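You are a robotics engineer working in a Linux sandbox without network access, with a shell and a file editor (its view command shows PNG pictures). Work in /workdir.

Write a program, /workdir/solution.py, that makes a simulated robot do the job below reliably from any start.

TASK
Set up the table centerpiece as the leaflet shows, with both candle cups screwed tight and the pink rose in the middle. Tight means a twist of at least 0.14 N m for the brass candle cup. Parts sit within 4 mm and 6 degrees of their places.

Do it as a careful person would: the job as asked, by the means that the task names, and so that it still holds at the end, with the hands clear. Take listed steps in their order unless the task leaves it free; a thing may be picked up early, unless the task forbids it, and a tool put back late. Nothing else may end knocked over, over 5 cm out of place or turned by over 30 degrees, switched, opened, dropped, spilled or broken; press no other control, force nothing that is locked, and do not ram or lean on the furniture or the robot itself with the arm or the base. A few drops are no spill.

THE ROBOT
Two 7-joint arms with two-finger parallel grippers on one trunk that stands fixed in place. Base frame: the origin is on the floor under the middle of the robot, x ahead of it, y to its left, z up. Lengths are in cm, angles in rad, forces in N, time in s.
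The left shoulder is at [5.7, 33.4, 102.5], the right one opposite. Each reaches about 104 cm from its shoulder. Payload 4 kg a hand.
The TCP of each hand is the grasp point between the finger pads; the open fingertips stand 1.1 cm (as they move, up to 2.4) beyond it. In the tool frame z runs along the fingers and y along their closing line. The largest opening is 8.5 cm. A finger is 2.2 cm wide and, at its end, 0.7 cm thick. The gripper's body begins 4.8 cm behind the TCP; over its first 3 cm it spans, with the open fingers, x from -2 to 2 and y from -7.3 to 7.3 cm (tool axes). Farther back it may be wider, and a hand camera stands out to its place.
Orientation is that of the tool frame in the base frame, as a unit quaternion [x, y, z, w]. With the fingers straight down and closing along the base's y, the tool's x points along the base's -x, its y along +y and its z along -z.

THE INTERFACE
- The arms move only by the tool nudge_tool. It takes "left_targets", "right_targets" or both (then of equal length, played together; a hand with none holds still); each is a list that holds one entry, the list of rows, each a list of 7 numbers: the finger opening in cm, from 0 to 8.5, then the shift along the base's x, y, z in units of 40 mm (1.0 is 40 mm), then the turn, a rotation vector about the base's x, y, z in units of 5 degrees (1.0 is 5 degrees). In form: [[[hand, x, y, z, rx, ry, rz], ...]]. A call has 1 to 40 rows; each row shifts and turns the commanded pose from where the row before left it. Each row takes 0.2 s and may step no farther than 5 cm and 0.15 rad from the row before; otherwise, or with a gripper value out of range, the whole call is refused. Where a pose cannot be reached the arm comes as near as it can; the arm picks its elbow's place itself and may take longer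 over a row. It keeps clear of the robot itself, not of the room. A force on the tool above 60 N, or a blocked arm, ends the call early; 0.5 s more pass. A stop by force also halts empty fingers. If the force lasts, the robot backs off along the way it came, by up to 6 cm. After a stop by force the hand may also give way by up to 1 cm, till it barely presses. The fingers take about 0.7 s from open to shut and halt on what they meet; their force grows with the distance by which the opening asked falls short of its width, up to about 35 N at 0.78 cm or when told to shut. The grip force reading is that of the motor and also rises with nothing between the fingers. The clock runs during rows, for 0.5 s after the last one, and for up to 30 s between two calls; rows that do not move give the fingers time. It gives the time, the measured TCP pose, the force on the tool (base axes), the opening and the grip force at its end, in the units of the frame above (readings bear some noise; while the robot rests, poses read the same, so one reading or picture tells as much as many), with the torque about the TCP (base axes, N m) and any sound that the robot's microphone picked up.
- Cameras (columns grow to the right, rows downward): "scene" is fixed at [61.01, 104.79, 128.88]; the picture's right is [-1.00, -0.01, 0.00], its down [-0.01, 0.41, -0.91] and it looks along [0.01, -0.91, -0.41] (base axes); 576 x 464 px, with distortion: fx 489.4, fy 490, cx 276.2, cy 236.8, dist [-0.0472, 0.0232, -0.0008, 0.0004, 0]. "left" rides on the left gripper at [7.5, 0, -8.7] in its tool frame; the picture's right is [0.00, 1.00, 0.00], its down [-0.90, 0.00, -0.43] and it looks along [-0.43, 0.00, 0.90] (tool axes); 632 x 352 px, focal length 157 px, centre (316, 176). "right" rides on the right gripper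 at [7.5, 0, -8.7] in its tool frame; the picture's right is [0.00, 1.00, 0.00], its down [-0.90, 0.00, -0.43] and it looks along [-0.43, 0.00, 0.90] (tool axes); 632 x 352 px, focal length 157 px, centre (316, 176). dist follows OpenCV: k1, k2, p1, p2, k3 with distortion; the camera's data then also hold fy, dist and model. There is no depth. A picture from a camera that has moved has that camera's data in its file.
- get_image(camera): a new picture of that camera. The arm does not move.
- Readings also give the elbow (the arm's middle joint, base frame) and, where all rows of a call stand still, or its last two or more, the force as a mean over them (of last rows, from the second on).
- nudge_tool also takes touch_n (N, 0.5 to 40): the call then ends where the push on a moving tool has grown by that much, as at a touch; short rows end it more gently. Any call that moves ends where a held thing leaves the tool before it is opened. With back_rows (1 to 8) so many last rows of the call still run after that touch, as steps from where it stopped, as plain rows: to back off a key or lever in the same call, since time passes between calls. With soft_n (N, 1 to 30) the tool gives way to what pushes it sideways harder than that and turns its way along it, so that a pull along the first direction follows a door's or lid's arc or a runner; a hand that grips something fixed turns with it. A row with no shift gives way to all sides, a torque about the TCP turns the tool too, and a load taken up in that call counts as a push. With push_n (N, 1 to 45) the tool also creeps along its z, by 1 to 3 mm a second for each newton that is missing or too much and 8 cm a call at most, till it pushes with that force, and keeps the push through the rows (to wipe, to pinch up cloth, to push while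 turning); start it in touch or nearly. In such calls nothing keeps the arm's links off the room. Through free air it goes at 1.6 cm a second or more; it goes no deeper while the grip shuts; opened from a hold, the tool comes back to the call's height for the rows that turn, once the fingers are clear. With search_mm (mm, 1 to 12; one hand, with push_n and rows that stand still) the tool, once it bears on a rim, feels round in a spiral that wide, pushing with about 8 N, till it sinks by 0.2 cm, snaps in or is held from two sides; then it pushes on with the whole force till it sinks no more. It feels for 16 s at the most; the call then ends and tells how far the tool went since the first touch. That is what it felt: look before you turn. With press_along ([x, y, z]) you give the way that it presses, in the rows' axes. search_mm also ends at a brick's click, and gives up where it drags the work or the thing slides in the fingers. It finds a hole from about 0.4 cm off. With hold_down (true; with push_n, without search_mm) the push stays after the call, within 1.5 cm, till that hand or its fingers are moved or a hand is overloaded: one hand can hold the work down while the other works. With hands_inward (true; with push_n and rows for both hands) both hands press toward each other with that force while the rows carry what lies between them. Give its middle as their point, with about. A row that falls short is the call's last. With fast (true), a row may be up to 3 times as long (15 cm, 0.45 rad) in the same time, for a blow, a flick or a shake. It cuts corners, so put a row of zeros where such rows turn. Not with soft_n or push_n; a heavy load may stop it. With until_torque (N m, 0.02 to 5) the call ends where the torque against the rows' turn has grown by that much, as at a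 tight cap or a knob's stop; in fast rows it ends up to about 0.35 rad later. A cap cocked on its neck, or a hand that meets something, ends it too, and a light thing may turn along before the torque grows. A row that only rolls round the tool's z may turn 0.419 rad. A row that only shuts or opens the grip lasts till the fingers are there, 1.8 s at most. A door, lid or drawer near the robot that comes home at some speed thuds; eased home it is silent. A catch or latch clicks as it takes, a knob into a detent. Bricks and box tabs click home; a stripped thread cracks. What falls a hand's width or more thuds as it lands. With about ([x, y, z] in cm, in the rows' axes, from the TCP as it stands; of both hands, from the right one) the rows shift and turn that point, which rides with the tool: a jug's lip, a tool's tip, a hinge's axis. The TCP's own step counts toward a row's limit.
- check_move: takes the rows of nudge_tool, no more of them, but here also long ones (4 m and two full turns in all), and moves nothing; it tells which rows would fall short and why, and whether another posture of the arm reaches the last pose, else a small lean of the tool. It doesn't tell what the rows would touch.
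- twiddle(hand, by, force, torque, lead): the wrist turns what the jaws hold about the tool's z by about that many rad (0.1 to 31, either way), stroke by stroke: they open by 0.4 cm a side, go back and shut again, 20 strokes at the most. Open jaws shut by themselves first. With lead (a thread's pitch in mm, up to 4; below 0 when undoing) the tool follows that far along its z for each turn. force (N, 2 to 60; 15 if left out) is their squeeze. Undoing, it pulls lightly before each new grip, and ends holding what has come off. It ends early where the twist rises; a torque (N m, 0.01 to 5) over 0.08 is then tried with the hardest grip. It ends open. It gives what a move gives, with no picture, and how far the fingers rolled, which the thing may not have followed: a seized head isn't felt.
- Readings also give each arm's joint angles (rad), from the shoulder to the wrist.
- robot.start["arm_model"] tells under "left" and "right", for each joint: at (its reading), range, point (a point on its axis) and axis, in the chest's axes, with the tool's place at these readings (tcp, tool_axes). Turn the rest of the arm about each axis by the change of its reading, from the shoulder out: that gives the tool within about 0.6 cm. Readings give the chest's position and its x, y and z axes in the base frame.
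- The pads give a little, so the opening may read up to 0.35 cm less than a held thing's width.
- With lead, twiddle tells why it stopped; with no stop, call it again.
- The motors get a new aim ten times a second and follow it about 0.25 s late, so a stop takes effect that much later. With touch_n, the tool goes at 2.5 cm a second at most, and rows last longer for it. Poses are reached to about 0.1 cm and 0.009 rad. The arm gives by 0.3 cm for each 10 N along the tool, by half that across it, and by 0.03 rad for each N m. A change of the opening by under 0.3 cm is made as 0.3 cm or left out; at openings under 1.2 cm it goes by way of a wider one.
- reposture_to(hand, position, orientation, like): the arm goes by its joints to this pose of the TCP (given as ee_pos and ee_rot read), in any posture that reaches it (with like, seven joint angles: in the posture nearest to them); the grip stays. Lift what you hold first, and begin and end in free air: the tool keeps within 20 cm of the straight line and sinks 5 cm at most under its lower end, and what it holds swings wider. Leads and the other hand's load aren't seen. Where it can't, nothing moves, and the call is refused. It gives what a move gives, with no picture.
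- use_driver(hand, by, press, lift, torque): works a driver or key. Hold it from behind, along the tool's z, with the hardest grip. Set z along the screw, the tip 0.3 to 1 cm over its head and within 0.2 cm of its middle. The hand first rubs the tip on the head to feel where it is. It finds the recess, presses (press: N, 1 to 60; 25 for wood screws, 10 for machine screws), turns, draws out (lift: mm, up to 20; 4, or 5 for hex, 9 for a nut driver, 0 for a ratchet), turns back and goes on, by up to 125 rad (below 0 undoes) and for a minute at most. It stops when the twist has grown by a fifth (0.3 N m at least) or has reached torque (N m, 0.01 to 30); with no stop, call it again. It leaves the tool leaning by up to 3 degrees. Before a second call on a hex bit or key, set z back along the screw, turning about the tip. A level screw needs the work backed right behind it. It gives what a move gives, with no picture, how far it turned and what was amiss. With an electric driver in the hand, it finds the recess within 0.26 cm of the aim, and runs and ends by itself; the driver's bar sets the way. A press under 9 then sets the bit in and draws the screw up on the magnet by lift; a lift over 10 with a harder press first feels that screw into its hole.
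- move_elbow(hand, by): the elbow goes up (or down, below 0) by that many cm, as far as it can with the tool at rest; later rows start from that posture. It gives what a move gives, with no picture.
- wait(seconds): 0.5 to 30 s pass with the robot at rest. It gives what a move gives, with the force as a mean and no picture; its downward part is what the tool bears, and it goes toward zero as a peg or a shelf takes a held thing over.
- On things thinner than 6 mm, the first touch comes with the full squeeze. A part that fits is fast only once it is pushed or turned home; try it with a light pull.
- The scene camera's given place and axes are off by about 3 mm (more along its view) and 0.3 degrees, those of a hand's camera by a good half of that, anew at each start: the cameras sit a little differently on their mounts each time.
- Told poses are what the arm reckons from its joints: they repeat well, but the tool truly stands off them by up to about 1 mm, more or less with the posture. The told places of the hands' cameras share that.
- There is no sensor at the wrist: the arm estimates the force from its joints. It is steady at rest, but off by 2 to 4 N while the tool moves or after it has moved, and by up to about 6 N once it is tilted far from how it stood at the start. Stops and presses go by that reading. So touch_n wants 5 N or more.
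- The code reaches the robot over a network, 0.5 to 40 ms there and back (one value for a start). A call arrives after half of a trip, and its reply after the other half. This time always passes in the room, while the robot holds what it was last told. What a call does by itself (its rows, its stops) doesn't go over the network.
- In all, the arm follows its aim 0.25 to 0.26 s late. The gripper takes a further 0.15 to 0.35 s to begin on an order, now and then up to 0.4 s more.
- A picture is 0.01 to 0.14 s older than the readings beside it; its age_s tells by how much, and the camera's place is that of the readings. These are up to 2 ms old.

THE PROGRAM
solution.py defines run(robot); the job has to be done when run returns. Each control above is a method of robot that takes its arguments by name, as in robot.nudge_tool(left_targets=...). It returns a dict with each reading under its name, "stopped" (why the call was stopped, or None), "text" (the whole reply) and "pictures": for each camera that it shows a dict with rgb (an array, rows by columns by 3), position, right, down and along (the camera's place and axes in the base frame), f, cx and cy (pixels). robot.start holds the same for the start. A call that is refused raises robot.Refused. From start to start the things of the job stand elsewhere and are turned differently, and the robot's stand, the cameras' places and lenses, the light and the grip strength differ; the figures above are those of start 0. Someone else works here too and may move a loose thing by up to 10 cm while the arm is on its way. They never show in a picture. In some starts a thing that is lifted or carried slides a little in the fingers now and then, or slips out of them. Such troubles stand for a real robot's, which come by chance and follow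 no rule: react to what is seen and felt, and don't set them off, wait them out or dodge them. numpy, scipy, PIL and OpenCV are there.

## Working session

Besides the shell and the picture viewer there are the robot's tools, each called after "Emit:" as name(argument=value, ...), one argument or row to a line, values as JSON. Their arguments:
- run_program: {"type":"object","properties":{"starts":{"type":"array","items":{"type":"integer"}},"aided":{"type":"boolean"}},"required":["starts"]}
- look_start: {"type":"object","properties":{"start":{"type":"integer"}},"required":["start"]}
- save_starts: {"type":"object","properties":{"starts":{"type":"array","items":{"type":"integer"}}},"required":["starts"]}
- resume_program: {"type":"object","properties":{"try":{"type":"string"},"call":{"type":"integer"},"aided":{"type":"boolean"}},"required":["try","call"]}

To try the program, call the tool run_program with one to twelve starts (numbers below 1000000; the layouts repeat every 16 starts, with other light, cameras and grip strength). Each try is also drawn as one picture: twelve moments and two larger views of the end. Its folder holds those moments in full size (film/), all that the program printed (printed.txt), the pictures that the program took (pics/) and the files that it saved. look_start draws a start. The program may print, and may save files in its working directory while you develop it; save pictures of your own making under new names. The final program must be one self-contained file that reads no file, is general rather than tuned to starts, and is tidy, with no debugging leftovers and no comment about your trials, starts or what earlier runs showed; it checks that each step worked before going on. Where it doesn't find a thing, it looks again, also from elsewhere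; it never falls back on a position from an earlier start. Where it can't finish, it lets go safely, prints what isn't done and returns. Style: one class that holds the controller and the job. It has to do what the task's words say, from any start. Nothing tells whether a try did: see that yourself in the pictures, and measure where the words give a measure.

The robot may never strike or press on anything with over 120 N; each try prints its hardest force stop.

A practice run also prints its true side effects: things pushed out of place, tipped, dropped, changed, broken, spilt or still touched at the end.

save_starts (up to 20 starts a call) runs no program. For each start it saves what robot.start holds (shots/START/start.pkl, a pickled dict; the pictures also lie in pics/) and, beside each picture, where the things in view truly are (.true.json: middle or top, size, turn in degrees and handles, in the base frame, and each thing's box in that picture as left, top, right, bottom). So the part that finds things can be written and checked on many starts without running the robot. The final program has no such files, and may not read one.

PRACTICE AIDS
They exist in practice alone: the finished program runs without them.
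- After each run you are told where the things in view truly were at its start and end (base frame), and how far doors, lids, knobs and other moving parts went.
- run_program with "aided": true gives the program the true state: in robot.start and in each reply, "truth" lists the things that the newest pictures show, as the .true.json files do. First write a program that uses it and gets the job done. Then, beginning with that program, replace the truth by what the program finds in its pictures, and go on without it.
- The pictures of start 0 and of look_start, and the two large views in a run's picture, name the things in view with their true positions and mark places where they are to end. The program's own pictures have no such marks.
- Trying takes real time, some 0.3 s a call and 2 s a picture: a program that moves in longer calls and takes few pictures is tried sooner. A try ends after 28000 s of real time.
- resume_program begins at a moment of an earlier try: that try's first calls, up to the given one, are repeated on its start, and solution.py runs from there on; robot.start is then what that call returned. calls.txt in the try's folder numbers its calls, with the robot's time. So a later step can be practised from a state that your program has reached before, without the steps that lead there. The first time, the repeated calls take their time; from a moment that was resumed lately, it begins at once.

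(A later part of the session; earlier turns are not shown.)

```bash
cd /workdir && ls && wc -l src/* dev/* && cat src/a_geometry.py
```

```text
__pycache__
data
dev
mk.sh
pics
runs
shots
solution.py
src
start0
tr.py
v
   248 src/a_geometry.py
   432 src/b_vision.py
   757 src/c_job.py
    21 dev/cam.py
    34 dev/ex0.py
    74 dev/ex1.py
    26 dev/iktest.py
    17 dev/kin.py
     3 dev/lg.sh
    42 dev/lib.py
    16 dev/mont.py
     1 dev/par.sh
    34 dev/survey.py
     6 dev/sv.py
    25 dev/t1.py
    14 dev/t2.py
    10 dev/t3.py
    12 dev/t4.py
    18 dev/t5.py
    33 dev/t6.py
     5 dev/t6s.py
    22 dev/t7.py
     3 dev/t8.py
    11 dev/t_geo.py
    24 dev/top.py
    76 dev/trace.py
  1964 total
"""Sets up the table centerpiece in the leaflet's order: cups, tubes, candles, roses.

Lengths are in cm. A pose is a 4 x 4 matrix, and most helpers take whole stacks of them.
"""
import itertools
from types import SimpleNamespace as Record

import cv2
import numpy as np
from scipy import ndimage
from scipy.spatial.transform import Rotation

X, Y, Z = 0, 1, 2
HANDS = ("left", "right")
OTHER = {"left": "right", "right": "left"}

# ---------------------------------------------------------------- poses


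def turn(axis, angle):
    """The rotation about a coordinate axis."""
    angle = np.asarray(angle, float)
    pose = np.tile(np.eye(4), angle.shape + (1, 1))
    i, j = (axis + 1) % 3, (axis + 2) % 3
    pose[..., i, i] = pose[..., j, j] = np.cos(angle)
    pose[..., j, i] = np.sin(angle)
    pose[..., i, j] = -np.sin(angle)
    return pose


def shift(x=0.0, y=0.0, z=0.0):
    offset = np.stack(np.broadcast_arrays(x, y, z), -1)
    pose = np.tile(np.eye(4), offset.shape[:-1] + (1, 1))
    pose[..., :3, 3] = offset
    return pose


def spin(vector):
    """The rotation that a rotation vector stands for."""
    pose = np.tile(np.eye(4), vector.shape[:-1] + (1, 1))
    pose[..., :3, :3] = Rotation.from_rotvec(vector.reshape(-1, 3)).as_matrix().reshape(vector.shape + (3,))
    return pose


def place(pose, points):
    """Points given in the frame of a pose, in the frame that holds the pose."""
    return points @ pose[..., :3, :3].swapaxes(-1, -2) + pose[..., None, :3, 3]


def local(pose, points):
    return (points - pose[:3, 3]) @ pose[:3, :3]


def length(vectors):
    return np.linalg.norm(vectors, axis=-1)


def unit(vectors):
    return vectors / np.maximum(length(vectors), 1e-9)[..., None]


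def wrap(angle):
    return (angle + np.pi) % (2 * np.pi) - np.pi


def difference(start, end):
    """The shift and the rotation vector from one pose to another, in base axes."""
    change = end[..., :3, :3] @ start[..., :3, :3].swapaxes(-1, -2)
    vector = Rotation.from_matrix(change.reshape(-1, 3, 3)).as_rotvec().reshape(change.shape[:-1])
    return end[..., :3, 3] - start[..., :3, 3], vector


def between(start, end, stride=2.0, sweep=0.08):
    """Evenly spaced poses after start, up to end, along a new third last axis."""
    step, vector = difference(start, end)
    count = int(max(length(step).max() / stride, length(vector).max() / sweep)) + 1
    share = np.arange(1, count + 1)[:, None] / count
    poses = spin(vector[..., None, :] * share) @ start[..., None, :, :]
    poses[..., :3, 3] = start[..., None, :3, 3] + step[..., None, :] * share
    return poses


def through(keys, stride=2.0, sweep=0.08):
    """Evenly spaced poses along the straight lines through key poses."""
    keys = np.broadcast_arrays(*keys)
    legs = [between(a, b, stride, sweep) for a, b in zip(keys, keys[1:])]
    return np.concatenate([keys[0][..., None, :, :]] + legs, -3)


def aim(azimuth, lean):
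    """A tool that leans from straight down toward an azimuth, with its camera on top."""
    return turn(Z, azimuth) @ turn(Y, np.pi - lean) @ turn(Z, np.pi)


def along(foot, axis):
    """A pose at foot whose z is the given axis."""
    axis = unit(np.asarray(axis, float))
    return shift(*foot) @ turn(Z, np.arctan2(axis[Y], axis[X])) @ turn(Y, np.arccos(np.clip(axis[Z], -1, 1)))


# ---------------------------------------------------------------- the robot's arms

SHOULDER = {"left": np.array([6.0, 33.0, 102.5]), "right": np.array([6.0, -33.0, 102.5])}
UPPER_ARM, FOREARM, HAND_LENGTH = 42.08, 31.43, 30.95
LINKS = ((0, 0), (0, 0), (1.18, 0), (0, UPPER_ARM), (-1.28, 0), (0, FOREARM), (0, 0))
SIDE = {"left": 1, "right": -1}
JOINT_SIGN = {"left": np.array([-1, 1, 1, 1, 1, 1, 1]), "right": np.array([1, 1, -1, 1, -1, 1, -1])}
JOINT_LOW = np.array([-3.054, -2.199, -3.054, 0.035, -3.054, -2.042, -3.054])
JOINT_HIGH = np.array([3.054, 2.199, 3.054, 2.53, 3.054, 2.042, 3.054])
LINK_RADIUS = 5.3
REACH = 72.3


def forward(hand, joints):
    """The frames of the seven joints and of the TCP."""
    angles = joints * JOINT_SIGN[hand]
    frame, frames = shift(*SHOULDER[hand]), []
    for i, (aside, link) in enumerate(LINKS):
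        frame = frame @ shift(y=aside * SIDE[hand], z=link) @ turn(Y if i % 2 else Z, angles[..., i])
        frames.append(frame)
    return frames + [frame @ shift(z=HAND_LENGTH) @ turn(Z, np.pi)]


def inverse(hand, pose, swivel, flip):
    """Rough joint angles for a pose; swivel swings the elbow outward from on top, flip (+-1) bends the wrist."""
    reach = wrist_offset(hand, pose)
    bend = np.arccos(np.clip((length(reach) ** 2 - UPPER_ARM ** 2 - FOREARM ** 2) / (2 * UPPER_ARM * FOREARM), -1, 1))
    heading = np.arctan2(reach[..., Y], reach[..., X])
    upper = (turn(Z, heading) @ turn(Y, np.arccos(unit(reach)[..., Z])) @ turn(Z, -swivel * SIDE[hand])
             @ turn(Y, -np.arctan2(FOREARM * np.sin(bend), UPPER_ARM + FOREARM * np.cos(bend))))
    wrist = (upper @ turn(Y, bend)).swapaxes(-1, -2)[..., :3, :3] @ (pose @ turn(Z, np.pi))[..., :3, :3]

    def euler(m, sign):
        return (np.arctan2(sign * m[..., Y, Z], sign * m[..., X, Z]), sign * np.arccos(np.clip(m[..., Z, Z], -1, 1)),
                np.arctan2(sign * m[..., Z, Y], -sign * m[..., Z, X]))

    ahead = np.where(upper[..., X, Z] * np.cos(heading) + upper[..., Y, Z] * np.sin(heading) < 0, -1, 1)
    return np.stack(np.broadcast_arrays(*euler(upper, ahead), bend, *euler(wrist, flip)), -1) * JOINT_SIGN[hand]


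def follow(hand, joints, path):
    """The joint angles along a path, for an arm that always moves its joints least."""
    track = []
    for k in range(path.shape[-3]):
        for _ in range(2):
            frames = forward(hand, joints)
            axes = np.stack([f[..., :3, Y if i % 2 else Z] for i, f in enumerate(frames[:7])], -2)
            arms = np.stack([frames[7][..., :3, 3] - f[..., :3, 3] for f in frames[:7]], -2)
            rates = np.concatenate([np.cross(axes, arms) / 100, axes], -1) * JOINT_SIGN[hand][:, None]
            step, vector = difference(frames[7], path[..., k, :, :])
            error = np.concatenate([step / 100, vector], -1)[..., None]
            change = rates @ np.linalg.solve(rates.swapaxes(-1, -2) @ rates + 1e-5 * np.eye(6), error)
            joints = joints + np.clip(change[..., 0], -0.3, 0.3)
        track.append(joints)
    return np.stack(track, -2)


def joint_room(joints):
    """How far the joints are from their limits, the least of them."""
    return np.minimum(joints - JOINT_LOW, JOINT_HIGH - joints).min(-1)


def fingertip(opening):
    """How far the fingertips stand beyond the TCP."""
    return np.sqrt(5.75 ** 2 - (opening / 2 - 0.57) ** 2) - 3.3


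def hand_balls(opening):
    """Balls (x, y, z, radius) that cover a hand, in its tool frame."""
    gap, tip, wide = opening / 2, fingertip(opening), opening / 8.5
    finger = [(x, gap + 0.4, tip - back, 0.45) for x in (-0.68, 0.68) for back in (0.42, 1.3, 2.2, 3.1)]
    finger += [(0, gap + 1.2, tip - 4.3, 1.35), (0, gap + 1.9, tip - 5.5, 1.4),
               (0, 3.4 + 2.3 * wide, -4.8 - 1.9 * wide, 1.45), (0, 4.2 + 0.8 * wide, -6.4 - 2.2 * wide, 1.5),
               (0, 1 + gap / 2, tip / 2 - 6.7, 1.8)]
    body = [(0, 0, -10, 3.9), (0, 0, -13, 3.9), (7.6, 0, -9.4, 2.1), (5.5, 0, -12.5, 1.8), (-4.6, 0, -9.8, 2.4),
            (-4.6, 0, -11.5, 2.4), (6, 2, -18.5, 3), (6, -2, -18.5, 3)]
    body += [(x, y, -7.4, 1.5) for x in (-2.1, 2.1) for y in (-0.9, 0.9)]
    body += [(0, 0, z, 4.7) for z in (-17.5, -21.5, -26)]
    return np.array(finger + [(x, -y, z, r) for x, y, z, r in finger] + body)


def carried(pose, balls):
    """Balls that ride on a pose."""
    centres = place(pose, balls[:, :3])
    return np.concatenate([centres, np.broadcast_to(balls[:, 3:], centres.shape[:-1] + (1,))], -1)


def link_balls(frames):
    """Balls that cover an arm from the middle of its upper arm to its wrist."""
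    upper = np.array([(0, 0, z, LINK_RADIUS) for z in np.linspace(UPPER_ARM / 2, UPPER_ARM, 4)])
    lower = np.array([(0, 0, z, LINK_RADIUS) for z in np.linspace(FOREARM / 5, FOREARM, 5)])
    return np.concatenate([carried(frames[2], upper), carried(frames[4], lower)], -2)


def arm_balls(hand, joints, balls):
    frames = forward(hand, joints)
    return np.concatenate([carried(frames[7], balls), link_balls(frames)], -2)


def wrist_offset(hand, pose):
    return pose[..., :3, 3] - HAND_LENGTH * pose[..., :3, Z] - SHOULDER[hand]


def raised(hand, pose, level):
    """A pose lifted to a level, and drawn toward the shoulder as far as the arm's reach demands."""
    if level < pose[Z, 3] + 0.1:
        return pose
    pose = shift(z=level - pose[Z, 3]) @ pose
    offset = wrist_offset(hand, pose)
    excess = max(length(offset[:2]) - np.sqrt(max(REACH ** 2 - offset[Z] ** 2, 0)) + 0.5, 0)
    return shift(*-excess * unit(offset[:2])) @ pose


# ---------------------------------------------------------------- solids


def block(pose, half):
    return Record(pose=pose, half=np.array(half, float))


def drum(pose, radius, low, high):
    return Record(pose=pose @ shift(z=(low + high) / 2), half=np.array([radius, (high - low) / 2]))


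def distance(solid, points):
    """From points to the surface of a block or drum, below zero inside it."""
    offsets = np.abs(local(solid.pose, points))
    if len(solid.half) == 2:
        offsets = np.stack([np.hypot(offsets[..., X], offsets[..., Y]), offsets[..., Z]], -1)
    offsets = offsets - solid.half
    return length(np.maximum(offsets, 0)) + np.minimum(offsets.max(-1), 0)


def clearance(balls, solids):
    """The least gap between each set of balls and the solids."""
    gaps = np.full(balls.shape[:-1], 99.0)
    for solid in solids:
        near = length(balls[..., :3] - solid.pose[:3, 3]) < length(solid.half) + 10
        gaps[near] = np.minimum(gaps[near], distance(solid, balls[near][:, :3]) - balls[near][:, 3])
    return gaps.min(-1)


def arm_solids(hand, joints):
    """Solids that cover a whole arm."""
    frames = forward(hand, joints)
    return [drum(frames[2], LINK_RADIUS, -5, UPPER_ARM + 5), drum(frames[4], LINK_RADIUS, -5, FOREARM + 5),
            drum(frames[7], 4.8, -HAND_LENGTH - 5, -6), block(frames[7] @ shift(1.5, 0, -14), (8.5, 4.5, 7.5)),
            block(frames[7] @ shift(z=-4), (2, 7.3, 6.4))]
```

```bash
cd /workdir && cat src/b_vision.py
```

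```text
# ---------------------------------------------------------------- pictures

TABLE = 74.0


def pose_of(state, hand):
    pose = shift(*state[hand + "_ee_pos"])
    pose[:3, :3] = Rotation.from_quat(state[hand + "_ee_rot"]).as_matrix()
    return pose


def balance(rgb, usable):
    """The picture scaled so that the pale grey of the table top reads (1, 1, 1)."""
    pixels = rgb[::3, ::3][usable[::3, ::3]] + 1
    pixels = pixels[pixels[:, 1] >= np.percentile(pixels[:, 1], 40)]
    chroma = np.log(pixels[:, ::2] / pixels[:, 1:2])
    middle = np.zeros(2)
    for radius in (0.25, 0.15, 0.08):
        spread = length(chroma - middle)
        grey = spread <= max(radius, np.percentile(spread, 3))
        middle = np.median(chroma[grey], 0)
    return rgb / np.median(pixels[grey], 0).astype(np.float32)


def make_view(camera, picture, robot_balls, correction):
    """A pinhole picture with its camera's told pose and a mask of what the robot doesn't hide."""
    lens = np.array([[picture["f"], 0, picture["cx"] - 0.5],
                     [0, picture.get("fy", picture["f"]), picture["cy"] - 0.5], [0, 0, 1]])
    rgb = np.asarray(picture["rgb"], np.float32)
    height, width = rgb.shape[:2]
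    if picture.get("dist") is not None:
        maps = cv2.initUndistortRectifyMap(lens, np.asarray(picture["dist"], float), None, lens,
                                           (width, height), cv2.CV_32FC1)
        rgb = cv2.remap(rgb, *maps, cv2.INTER_CUBIC, borderMode=cv2.BORDER_REPLICATE).clip(0, 255)
    told = shift(*picture["position"])
    told[:3, :3] = Rotation.from_matrix(np.stack([picture[k] for k in ("right", "down", "along")], 1)).as_matrix()
    told = told @ correction
    balls = robot_balls[length(robot_balls[:, :3] - told[:3, 3]) > robot_balls[:, 3] + 0.5]
    view = Record(camera=camera, told=told, pose=told, lens=lens, size=(width, height), balls=balls, maps={})
    free = ~behind_robot(view, told[:3, 3] + 90 * unit(pixel_rays(view)))
    view.free = cv2.resize(free.astype(np.uint8), view.size, interpolation=cv2.INTER_NEAREST) > 0
    view.colour = balance(rgb, view.free)
    return view


def pixel_rays(view):
    """The rays of unit depth through every fourth pixel, in base axes."""
    rows, columns = np.mgrid[1.5:view.size[1]:4, 1.5:view.size[0]:4]
    return np.stack([columns, rows, np.ones_like(rows)], -1) @ np.linalg.inv(view.lens).T @ view.pose[:3, :3].T


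def behind_robot(view, points):
    rays, centres = points - view.pose[:3, 3], view.balls[:, :3] - view.pose[:3, 3]
    nearest = unit(rays) @ centres.T
    aside = length(centres) ** 2 - nearest ** 2
    return ((nearest > 0) & (nearest < length(rays)[..., None]) & (aside < (view.balls[:, 3] + 0.1) ** 2)).any(-1)


def project(view, points):
    rays = local(view.pose, points) @ view.lens.T
    return rays[..., :2] / np.maximum(rays[..., 2:], 0.1)


def sample(image, pixels):
    pixels = pixels.astype(np.float32)
    return cv2.remap(image, pixels[..., 0], pixels[..., 1], cv2.INTER_LINEAR, borderMode=cv2.BORDER_REPLICATE)


# Each colour's hue and how far it may be off (degrees), and the least strength at which it counts in full.
COLOURS = {"brass": (-73, 13, 0.7), "glass": (-158, 26, 0.13), "wax": (6, 17, 0.7), "stem": (-115, 40, 0.22),
           "pink": (27, 22, 0.35), "wood": (-47, 30, 0.3)}


def ramp(value, low, high):
    return np.clip((value - low) / (high - low), 0, 1)


def likeness(colour, name):
    """How much balanced pixels look like a named colour, from 0 to 1."""
    if name == "dark":
        return -np.log(colour.max(-1) + 0.1)
    logs = np.log(colour + 0.04)
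    red, blue = logs[..., 0] - logs[..., 1], logs[..., 2] - logs[..., 1]
    if name == "grey":
        return ramp(np.hypot(red, blue), 0.25, 0.1)
    hue, spread, strength = COLOURS[name]
    off = np.abs(wrap(np.arctan2(blue, red) - np.radians(hue))) / np.radians(spread)
    return ramp(off, 1, 0.6) * ramp(np.hypot(red, blue), strength / 2, strength)


def evidence(view, name):
    """A map of where a picture shows a colour, or the fine grey pattern of white petals."""
    if name not in view.maps:
        smooth, square = cv2.GaussianBlur(view.colour, (0, 0), 0.6), np.ones((3, 3))
        if name == "petals":
            spread = cv2.morphologyEx(np.log(smooth[..., 1] + 0.1), cv2.MORPH_GRADIENT, square)
            found = np.maximum(ramp(spread, 0.06, 0.2), ramp(smooth[..., 1], 0.7, 0.5))
            found = np.maximum(found * likeness(smooth, "grey"), likeness(smooth, "pink"))
        else:
            found = likeness(smooth, name)
        if name == "stem":
            # From afar a stem is a thin dark line that has lost most of its green.
            logs, disc = np.log(smooth + 0.04), cv2.getStructuringElement(cv2.MORPH_ELLIPSE, (7, 7))
            darker = cv2.morphologyEx(logs[..., 0], cv2.MORPH_BLACKHAT, disc)
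            greener = cv2.morphologyEx(cv2.blur(logs[..., 0] - logs[..., 1], (2, 2)), cv2.MORPH_BLACKHAT, disc)
            found = np.maximum(found, ramp(darker, 0.12, 0.3) * (0.45 + 0.55 * ramp(greener, 0.012, 0.04)))
        view.maps[name] = found.astype(np.float32)
    return view.maps[name]


# ---------------------------------------------------------------- searching the space over the table

CELL = 0.5
ROOM = np.array([[18.0, -42.0, TABLE + 0.25], [116.0, 68.0, TABLE + 20.0]])


def sight_depth(view, blocks):
    """How far each pixel sees before the robot or one of some blocks is in the way."""
    rays = pixel_rays(view)
    depth = np.full(rays.shape[:2], 500.0)
    for solid in blocks:
        ways, start = rays @ solid.pose[:3, :3] + 1e-9, local(solid.pose, view.pose[:3, 3])
        ends = np.stack([(-solid.half - start) / ways, (solid.half - start) / ways])
        enter, leave = ends.min(0).max(-1), ends.max(0).min(-1)
        depth = np.where((0 < enter) & (enter < leave), np.minimum(depth, enter), depth)
    return cv2.resize(depth, view.size, interpolation=cv2.INTER_NEAREST) * view.free


def vote(views, name, room=ROOM, blocks=()):
    """For each cell of the room, the share of the pictures that see it and show a colour there."""
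    nx, ny, nz = ((room[1] - room[0]) / CELL).astype(int) + 1
    total, count = np.zeros((2, nz, ny, nx), np.float32)
    for view in views:
        found = cv2.dilate(evidence(view, name), np.ones((3, 3))) if name == "stem" else evidence(view, name)
        image = np.dstack([found, sight_depth(view, blocks)]).astype(np.float32)
        matrix = view.lens @ (np.linalg.inv(view.pose) @ shift(*room[0]))[:3] * [CELL, CELL, CELL, 1]
        depths = np.add.outer(np.arange(ny) * matrix[2, 1], np.arange(nx) * matrix[2, 0]).astype(np.float32)
        for k in range(nz):
            plane = np.stack([matrix[:, 0], matrix[:, 1], matrix[:, 2] * k + matrix[:, 3]], 1)
            layer = cv2.warpPerspective(image, plane, (nx, ny), flags=cv2.INTER_NEAREST | cv2.WARP_INVERSE_MAP)
            depth = depths + np.float32(plane[2, 2])
            seen = (depth > 3) & (depth < layer[..., 1])
            total[k] += layer[..., 0] * seen
            count[k] += seen
    return Record(origin=room[0], share=(total / (count + 1.5)).T)


def share_at(votes, points):
    cells = np.moveaxis((points - votes.origin) / CELL, -1, 0)
    return ndimage.map_coordinates(votes.share, cells, order=1, mode="grid-constant")


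def best_places(votes, inside, outside, count):
    """Poses on the table at which the inside points of a template have votes and the outside points none."""
    margin = 60
    share = np.pad(np.moveaxis(votes.share, Z, 0), ((0, 0), (margin, margin), (margin, margin)))
    nx, ny = votes.share.shape[:2]
    yaws = np.radians(np.arange(-90, 270, 3))
    scores = np.zeros((len(yaws), nx, ny), np.float32)
    for score, yaw in zip(scores, yaws):
        for points, sign in ((inside, 1), (outside, -1)):
            cells = np.round((place(turn(Z, yaw), points) + [0, 0, TABLE - votes.origin[Z]]) / CELL).astype(int)
            for i, j, k in cells + [margin, margin, 0]:
                score += share[k, i:i + nx, j:j + ny] * (sign / len(points))
    found = []
    for _ in range(count):
        k, i, j = np.unravel_index(scores.argmax(), scores.shape)
        found.append((shift(*votes.origin[:2] + CELL * np.array([i, j]), TABLE) @ turn(Z, yaws[k]), scores[k, i, j]))
        scores[:, max(i - 30, 0):i + 30, max(j - 30, 0):j + 30] = -1
    return found


def erase(votes, solid, margin):
    reach = length(solid.half) + margin
    low = np.maximum((solid.pose[:3, 3] - reach - votes.origin) / CELL, 0).astype(int)
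    high = np.maximum((solid.pose[:3, 3] + reach - votes.origin) / CELL + 2, 0).astype(int)
    part = votes.share[low[X]:high[X], low[Y]:high[Y], low[Z]:high[Z]]
    centres = votes.origin + CELL * (np.moveaxis(np.indices(part.shape), 0, -1) + low)
    part[distance(solid, centres) < margin] = 0


def best_rod(votes, size, girth, lying):
    """The middle, the direction and the mean share of the straight piece with the most votes."""
    cells = np.argwhere(votes.share > max(0.15, 0.4 * votes.share.max()))
    if not len(cells):
        return None, None, 0.0
    seeds = votes.origin + CELL * cells[np.argsort(-votes.share[tuple(cells.T)])[:3000]]
    seeds = seeds[::len(seeds) // 600 + 1]
    axes = [np.array([0.0, 0.0, 1.0])]
    if lying:
        axes += [aim(*np.radians([azimuth, lean]))[:3, Z] for azimuth in range(0, 180, 6) for lean in range(69, 112, 7)]
    axes = np.array(axes)

    def score(middles, directions):
        steps = np.linspace(-size / 2, size / 2, 11)[:, None]
        points = middles[:, None, None] + directions[None, :, None] * steps
        if girth:
            points = (points[..., ::5, None, :] + ring(girth, 0, 8)).reshape(points.shape[:2] + (-1, 3))
        return share_at(votes, points).mean(-1)

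    scores = score(seeds, axes)
    scores[seeds[:, Z] > TABLE + 6, 1:] = 0
    seed, axis = np.unravel_index(scores.argmax(), scores.shape)
    near = np.array(list(itertools.product((-0.5, -0.25, 0, 0.25, 0.5), repeat=3)))
    middles = (seeds[seed] + near + np.arange(-3, 3.1, 0.5)[:, None, None] * axes[axis]).reshape(-1, 3)
    directions = unit(axes[axis] + 0.12 * near[::3]) if axis else axes[:1]
    scores = score(middles, directions)
    middle, direction = np.unravel_index(scores.argmax(), scores.shape)
    return middles[middle], directions[direction], scores.max()


# ---------------------------------------------------------------- the things and their shapes


def ring(radius, height, count=20):
    angles = np.arange(count) * 2 * np.pi / count
    return np.stack([radius * np.cos(angles), radius * np.sin(angles), np.full(count, height)], -1)


def lathe(*profile):
    return np.concatenate([ring(radius, height) for radius, height in profile])


def grid(xs, ys, zs):
    return np.array(list(itertools.product(xs, ys, zs)), float)


BOARD = 3.6
BOARDS = {"base": (19.0, 4.25), "rack": (14.0, 3.5)}
HOLES, STUDS = (-7.0, 0.0, 7.0), (-15.5, 15.5)
LEAFLET_SHEET = shift(0, -9.6, 0) @ turn(X, np.radians(-27))

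# Convex pieces whose outlines show in a picture, each with its colour.
OUTLINES = {
    "base": [("wood", grid((-19, 19), (-4.25, 4.25), (0, BOARD)))]
    + [("dark", ring(1.2, BOARD) + [x, 0, 0]) for x in HOLES],
    "rack": [("wood", grid((-14, 14), (-3.5, 3.5), (0, BOARD)))],
    "cup": [("brass", lathe((1.1, 0), (1.1, 1.2))), ("brass", lathe((2.5, 1.2), (2.5, 1.4))),
            ("brass", lathe((1.5, 1.4), (1.5, 3.7))), ("dark", ring(1.17, 3.7))],
    "tube": [("glass", lathe((1.1, 0), (1.1, 8.8)))],
    "candle": [("wax", lathe((1.05, 0), (0.98, 6), (0.88, 10), (0.75, 13.3), (0.1, 15)))],
    "rose": [("stem", lathe((0.275, 0), (0.275, 14.4))),
             ("petals", lathe((0.7, 14.6), (1.6, 15.1), (2.0, 15.9), (2.05, 16.7), (1.3, 17.6)))],
}

# For each kind of part: how many there are, its colour, the stretch of its axis that shows that colour,
# and the drums (radius, from, to) that cover it.
PARTS = {
    "cup": Record(count=2, colour="brass", shows=(1.0, 3.0), drums=((1.5, 0, 3.7), (2.5, 1.1, 1.35))),
    "tube": Record(count=3, colour="glass", shows=(0.5, 8.5), drums=((1.1, 0, 8.8),)),
    "candle": Record(count=2, colour="wax", shows=(2.5, 14.5), drums=((1.05, 0, 15.3),)),
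    "rose": Record(count=3, colour="stem", shows=(1.0, 14.5), drums=((0.3, 0, 14.6), (2.1, 14.6, 17.6))),
}
ROSE_HEAD = 16.1


def solids_of(thing):
    if thing.kind in PARTS:
        return [drum(thing.pose, *size) for size in PARTS[thing.kind].drums]
    if thing.kind == "leaflet":
        return [block(thing.pose @ LEAFLET_SHEET @ shift(0, 0.2, 15), (21.8, 1.0, 15.5)),
                block(thing.pose @ shift(0, 6, 10), (21.8, 4.5, 10)), block(thing.pose @ shift(z=1), (21.8, 9.6, 1))]
    return [block(thing.pose @ shift(z=BOARD / 2), (*BOARDS[thing.kind], BOARD / 2))]


def find_furnishings(views):
    """The base, the two racks and the leaflet, roughly, each with a score."""
    votes, found = vote(views, "wood"), []
    for kind, count in (("base", 1), ("rack", 2)):
        long, wide = BOARDS[kind]
        inside = grid(np.linspace(0.8 - long, long - 0.8, 8), (0.8 - wide, wide - 0.8), [BOARD - 0.3])
        outside = np.concatenate([grid(np.linspace(-long, long, 6), (-wide - 1.2, wide + 1.2), [BOARD + 0.3]),
                                  grid((-long - 1.2, long + 1.2), (-2, 0, 2), [BOARD + 0.3])])
        for pose, score in best_places(votes, inside, outside, count):
            found.append(Record(kind=kind, pose=pose, score=score))
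            erase(votes, solids_of(found[-1])[0], 0.5)
    # The drawings of the wooden base on the leaflet, each from one end to the other, across and up the sheet.
    drawings = [((-19, 19.9), (-11.3, 18.8)), ((-9.3, 19.1), (-1.3, 18)), ((0.6, 19.1), (8.5, 18)),
                ((-8.5, 5.7), (3.3, 4)), ((6.3, 8), (18.8, 8)), ((6.3, 5.8), (18.8, 5.8))]
    printed = np.concatenate([np.linspace((a[0], 0, a[1]), (b[0], 0, b[1]), 4) for a, b in drawings])
    blank = np.concatenate([printed[:12] - [0, 0, 2.8], printed[12:16] - [0, 0, 2.6], printed[16:20] + [0, 0, 2.5]])
    pose, score = best_places(votes, place(LEAFLET_SHEET, printed), place(LEAFLET_SHEET, blank), 1)[0]
    return found + [Record(kind="leaflet", pose=pose, score=score)]


def seen_share(views, name, points):
    """The mean evidence for a colour at some points, over the pictures that show them."""
    total, count = 0.0, 0
    for view in views:
        pixels = project(view, points)
        shown = in_picture(view, pixels) & ~behind_robot(view, points)
        total += sample(evidence(view, name), pixels[None])[0] @ shown
        count += shown.sum()
    return total / (count + 1)


def in_picture(view, pixels, margin=2):
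    return ((pixels > margin) & (pixels < np.array(view.size) - 1 - margin)).all(-1)


def head_points(pose):
    return place(pose, np.concatenate([ring(1.3, ROSE_HEAD + 0.5, 8), ring(0.9, ROSE_HEAD - 0.5, 6)]))


def find_parts(views, kind, count, solids, room=ROOM):
    """The likeliest places of parts of one kind outside the given solids, roughly, each with a score."""
    part, found = PARTS[kind], []
    votes = vote(views, part.colour, room, [solid for solid in solids if len(solid.half) == 3])
    for solid in solids:
        erase(votes, solid, 0.3)
    for _ in range(count):
        middle, axis, score = best_rod(votes, np.ptp(part.shows), 1.5 * (kind == "cup"), kind != "cup")
        if middle is None:
            break
        poses = [along(middle - way * np.mean(part.shows), way) for way in (axis, -axis)]
        if kind == "rose":
            poses.sort(key=lambda pose: -seen_share(views, "petals", head_points(pose)) - 0.1 * np.tanh(10 * pose[Z, Z]))
        found.append(Record(kind=kind, pose=poses[0], score=score))
        erase(votes, drum(poses[0], part.drums[0][0], -2.5, part.drums[-1][2] + 1), 2.1)
    return found


# ---------------------------------------------------------------- fitting outlines to edges


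def contour(view, thing):
    """Points on a thing's outline in a picture, with their outward normals and their pieces' colours."""
    hulls = []
    for colour, corners in OUTLINES[thing.kind]:
        corners = place(thing.pose, corners)
        facing = colour != "dark" or unit(view.pose[:3, 3] - corners[0]) @ thing.pose[:3, Z] > 0.6
        if facing and local(view.pose, corners)[:, Z].min() > 1.5:
            corners = corners[cv2.convexHull(project(view, corners).astype(np.float32), returnPoints=False)[:, 0]]
            corners = np.concatenate([corners, corners[:1]])
            pixels = project(view, corners)
            sides = np.diff(pixels, axis=0)
            hulls.append((colour, corners, pixels, unit(sides[:, ::-1] * [1, -1])))
    for colour, corners, pixels, normals in hulls:
        run = np.concatenate([[0], np.cumsum(length(np.diff(corners, axis=0)))])
        count = int(np.clip(length(np.diff(pixels, axis=0)).sum() / 2, 8, 120))
        spots = (np.arange(count) + 0.5) * run[-1] / count
        points = np.stack([np.interp(spots, run, column) for column in corners.T], -1)
        outer = np.ones(count, bool)
        for other_colour, _, other_pixels, other_normals in hulls:
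            if other_colour == colour and other_pixels is not pixels:
                outer &= ((project(view, points)[:, None] - other_pixels[:-1]) * other_normals).sum(-1).max(-1) > 0.7
        yield colour, points[outer], normals[np.searchsorted(run, spots) - 1][outer]


def edges(view, thing, solids, reach):
    """For each visible outline point: the point, its normal, the pixels from it to the edge, and a weight."""
    found = [np.zeros((0, 7))]
    for colour, points, normals in contour(view, thing):
        pixels = project(view, points)
        shown = in_picture(view, pixels, 4) & ~behind_robot(view, points)
        sight = points[:, None] + unit(view.pose[:3, 3] - points)[:, None] * np.geomspace(0.5, 16, 12)[:, None]
        for solid in solids:
            if length(solid.pose[:3, 3] - thing.pose[:3, 3]) < length(solid.half) + 30:
                shown &= distance(solid, sight).min(-1) > 0
        if not shown.any():
            continue
        points, normals, pixels = points[shown], normals[shown], pixels[shown]
        steps = np.arange(-reach - 3, reach + 3.1, 0.5)
        line = pixels[:, None] + normals[:, None] * steps[:, None]
        colours, like = sample(view.colour, line), sample(evidence(view, colour), line)
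        change = length(colours[:, 7:-5] - colours[:, 5:-7])
        gate = np.maximum(like[:, 2:-10], like[:, 4:-8]) - np.minimum(like[:, 9:-3], like[:, 12:])
        if colour == "stem":
            change *= colours[:, 7:-5, 0] > colours[:, 5:-7, 0]
        steps = steps[6:-6]
        peak = (change * ramp(gate, 0.1, 0.6) / (1 + (steps / reach) ** 2)).argmax(-1)[:, None]
        top = np.take_along_axis(change, peak, 1)
        around = np.maximum(change - 0.5 * top, 0) * (np.abs(steps - steps[peak]) < 1.6) + 1e-9 * (steps == steps[peak])
        weights = ramp(np.take_along_axis(gate, peak, 1), 0.1, 0.5) * ramp(top, 0.02, 0.08)
        found.append(np.column_stack([points, normals, around @ steps / around.sum(-1), weights]))
    return np.concatenate(found)


def nudged(pose, change):
    return pose @ shift(*change[:3]) @ spin(change[3:])


def refine(things, views, solids, slacks, reaches=(5, 3, 2, 2), mounts=None):
    """Moves things till their outlines lie on the pictures' edges, and notes how much of each outline does.

    A slack is (frame, six spreads): how far that thing may shift along and turn about that frame's axes.
    With mounts (camera: six spreads) the cameras' places are corrected too, and the corrections returned.
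    """
    cameras = list(mounts or {})
    spreads = np.concatenate([spread for _, spread in slacks] + [mounts[camera] for camera in cameras])
    changes = np.zeros((len(things) + len(cameras), 6))
    for view in views:
        if view.camera in cameras:
            changes[len(things) + cameras.index(view.camera)] = np.concatenate(
                difference(np.eye(4), np.linalg.inv(view.told) @ view.pose))
    holds = [np.linalg.inv(frame) @ thing.pose for thing, (frame, _) in zip(things, slacks)]
    for reach in reaches:
        normal, pull = np.diag(1 / spreads ** 2), -changes.ravel() / spreads ** 2
        for i, thing in enumerate(things):
            others = [solid for owner, solid in solids if owner is not thing]
            thing.matched = thing.shown = 0.0
            for view in views:
                found = edges(view, thing, others, reach)
                points, offsets = found[:, :3], found[:, 5]
                rays = local(view.pose, points)
                across = found[:, 3:5] * np.diag(view.lens)[:2] / rays[:, 2:]
                slope = np.column_stack([across, -(across * rays[:, :2]).sum(-1) / rays[:, Z]]) @ view.pose[:3, :3].T
                movers = [(i, nudged(slacks[i][0], changes[i]), 1)]
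                if view.camera in cameras:
                    movers.append((len(things) + cameras.index(view.camera), view.pose, -1))
                rates = np.zeros((len(points), len(changes), 6))
                for k, frame, sign in movers:
                    rates[:, k] = sign * np.hstack([slope @ frame[:3, :3],
                                                    np.cross(points - frame[:3, 3], slope) @ frame[:3, :3]])
                rates = rates.reshape(len(points), changes.size)
                weights = 0.5 * found[:, 6] / (1 + (offsets / (0.4 * reach)) ** 2) ** 2
                normal += rates.T @ (weights[:, None] * rates)
                pull += rates.T @ (weights * offsets)
                thing.matched += found[:, 6] @ (np.abs(offsets) < 1.2)
                thing.shown += len(points)
        changes += np.linalg.solve(normal, pull).reshape(-1, 6)
        doubts = np.sqrt(np.diag(np.linalg.inv(normal))).reshape(-1, 6)
        for thing, (frame, _), hold, change, doubt in zip(things, slacks, holds, changes, doubts):
            thing.pose, thing.doubt = nudged(frame, change) @ hold, doubt
            thing.support = thing.matched / max(thing.shown, 1)
        corrections = {camera: nudged(np.eye(4), change) for camera, change in zip(cameras, changes[len(things):])}
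        for view in views:
            if view.camera in corrections:
                view.pose = view.told @ corrections[view.camera]
    return corrections
```

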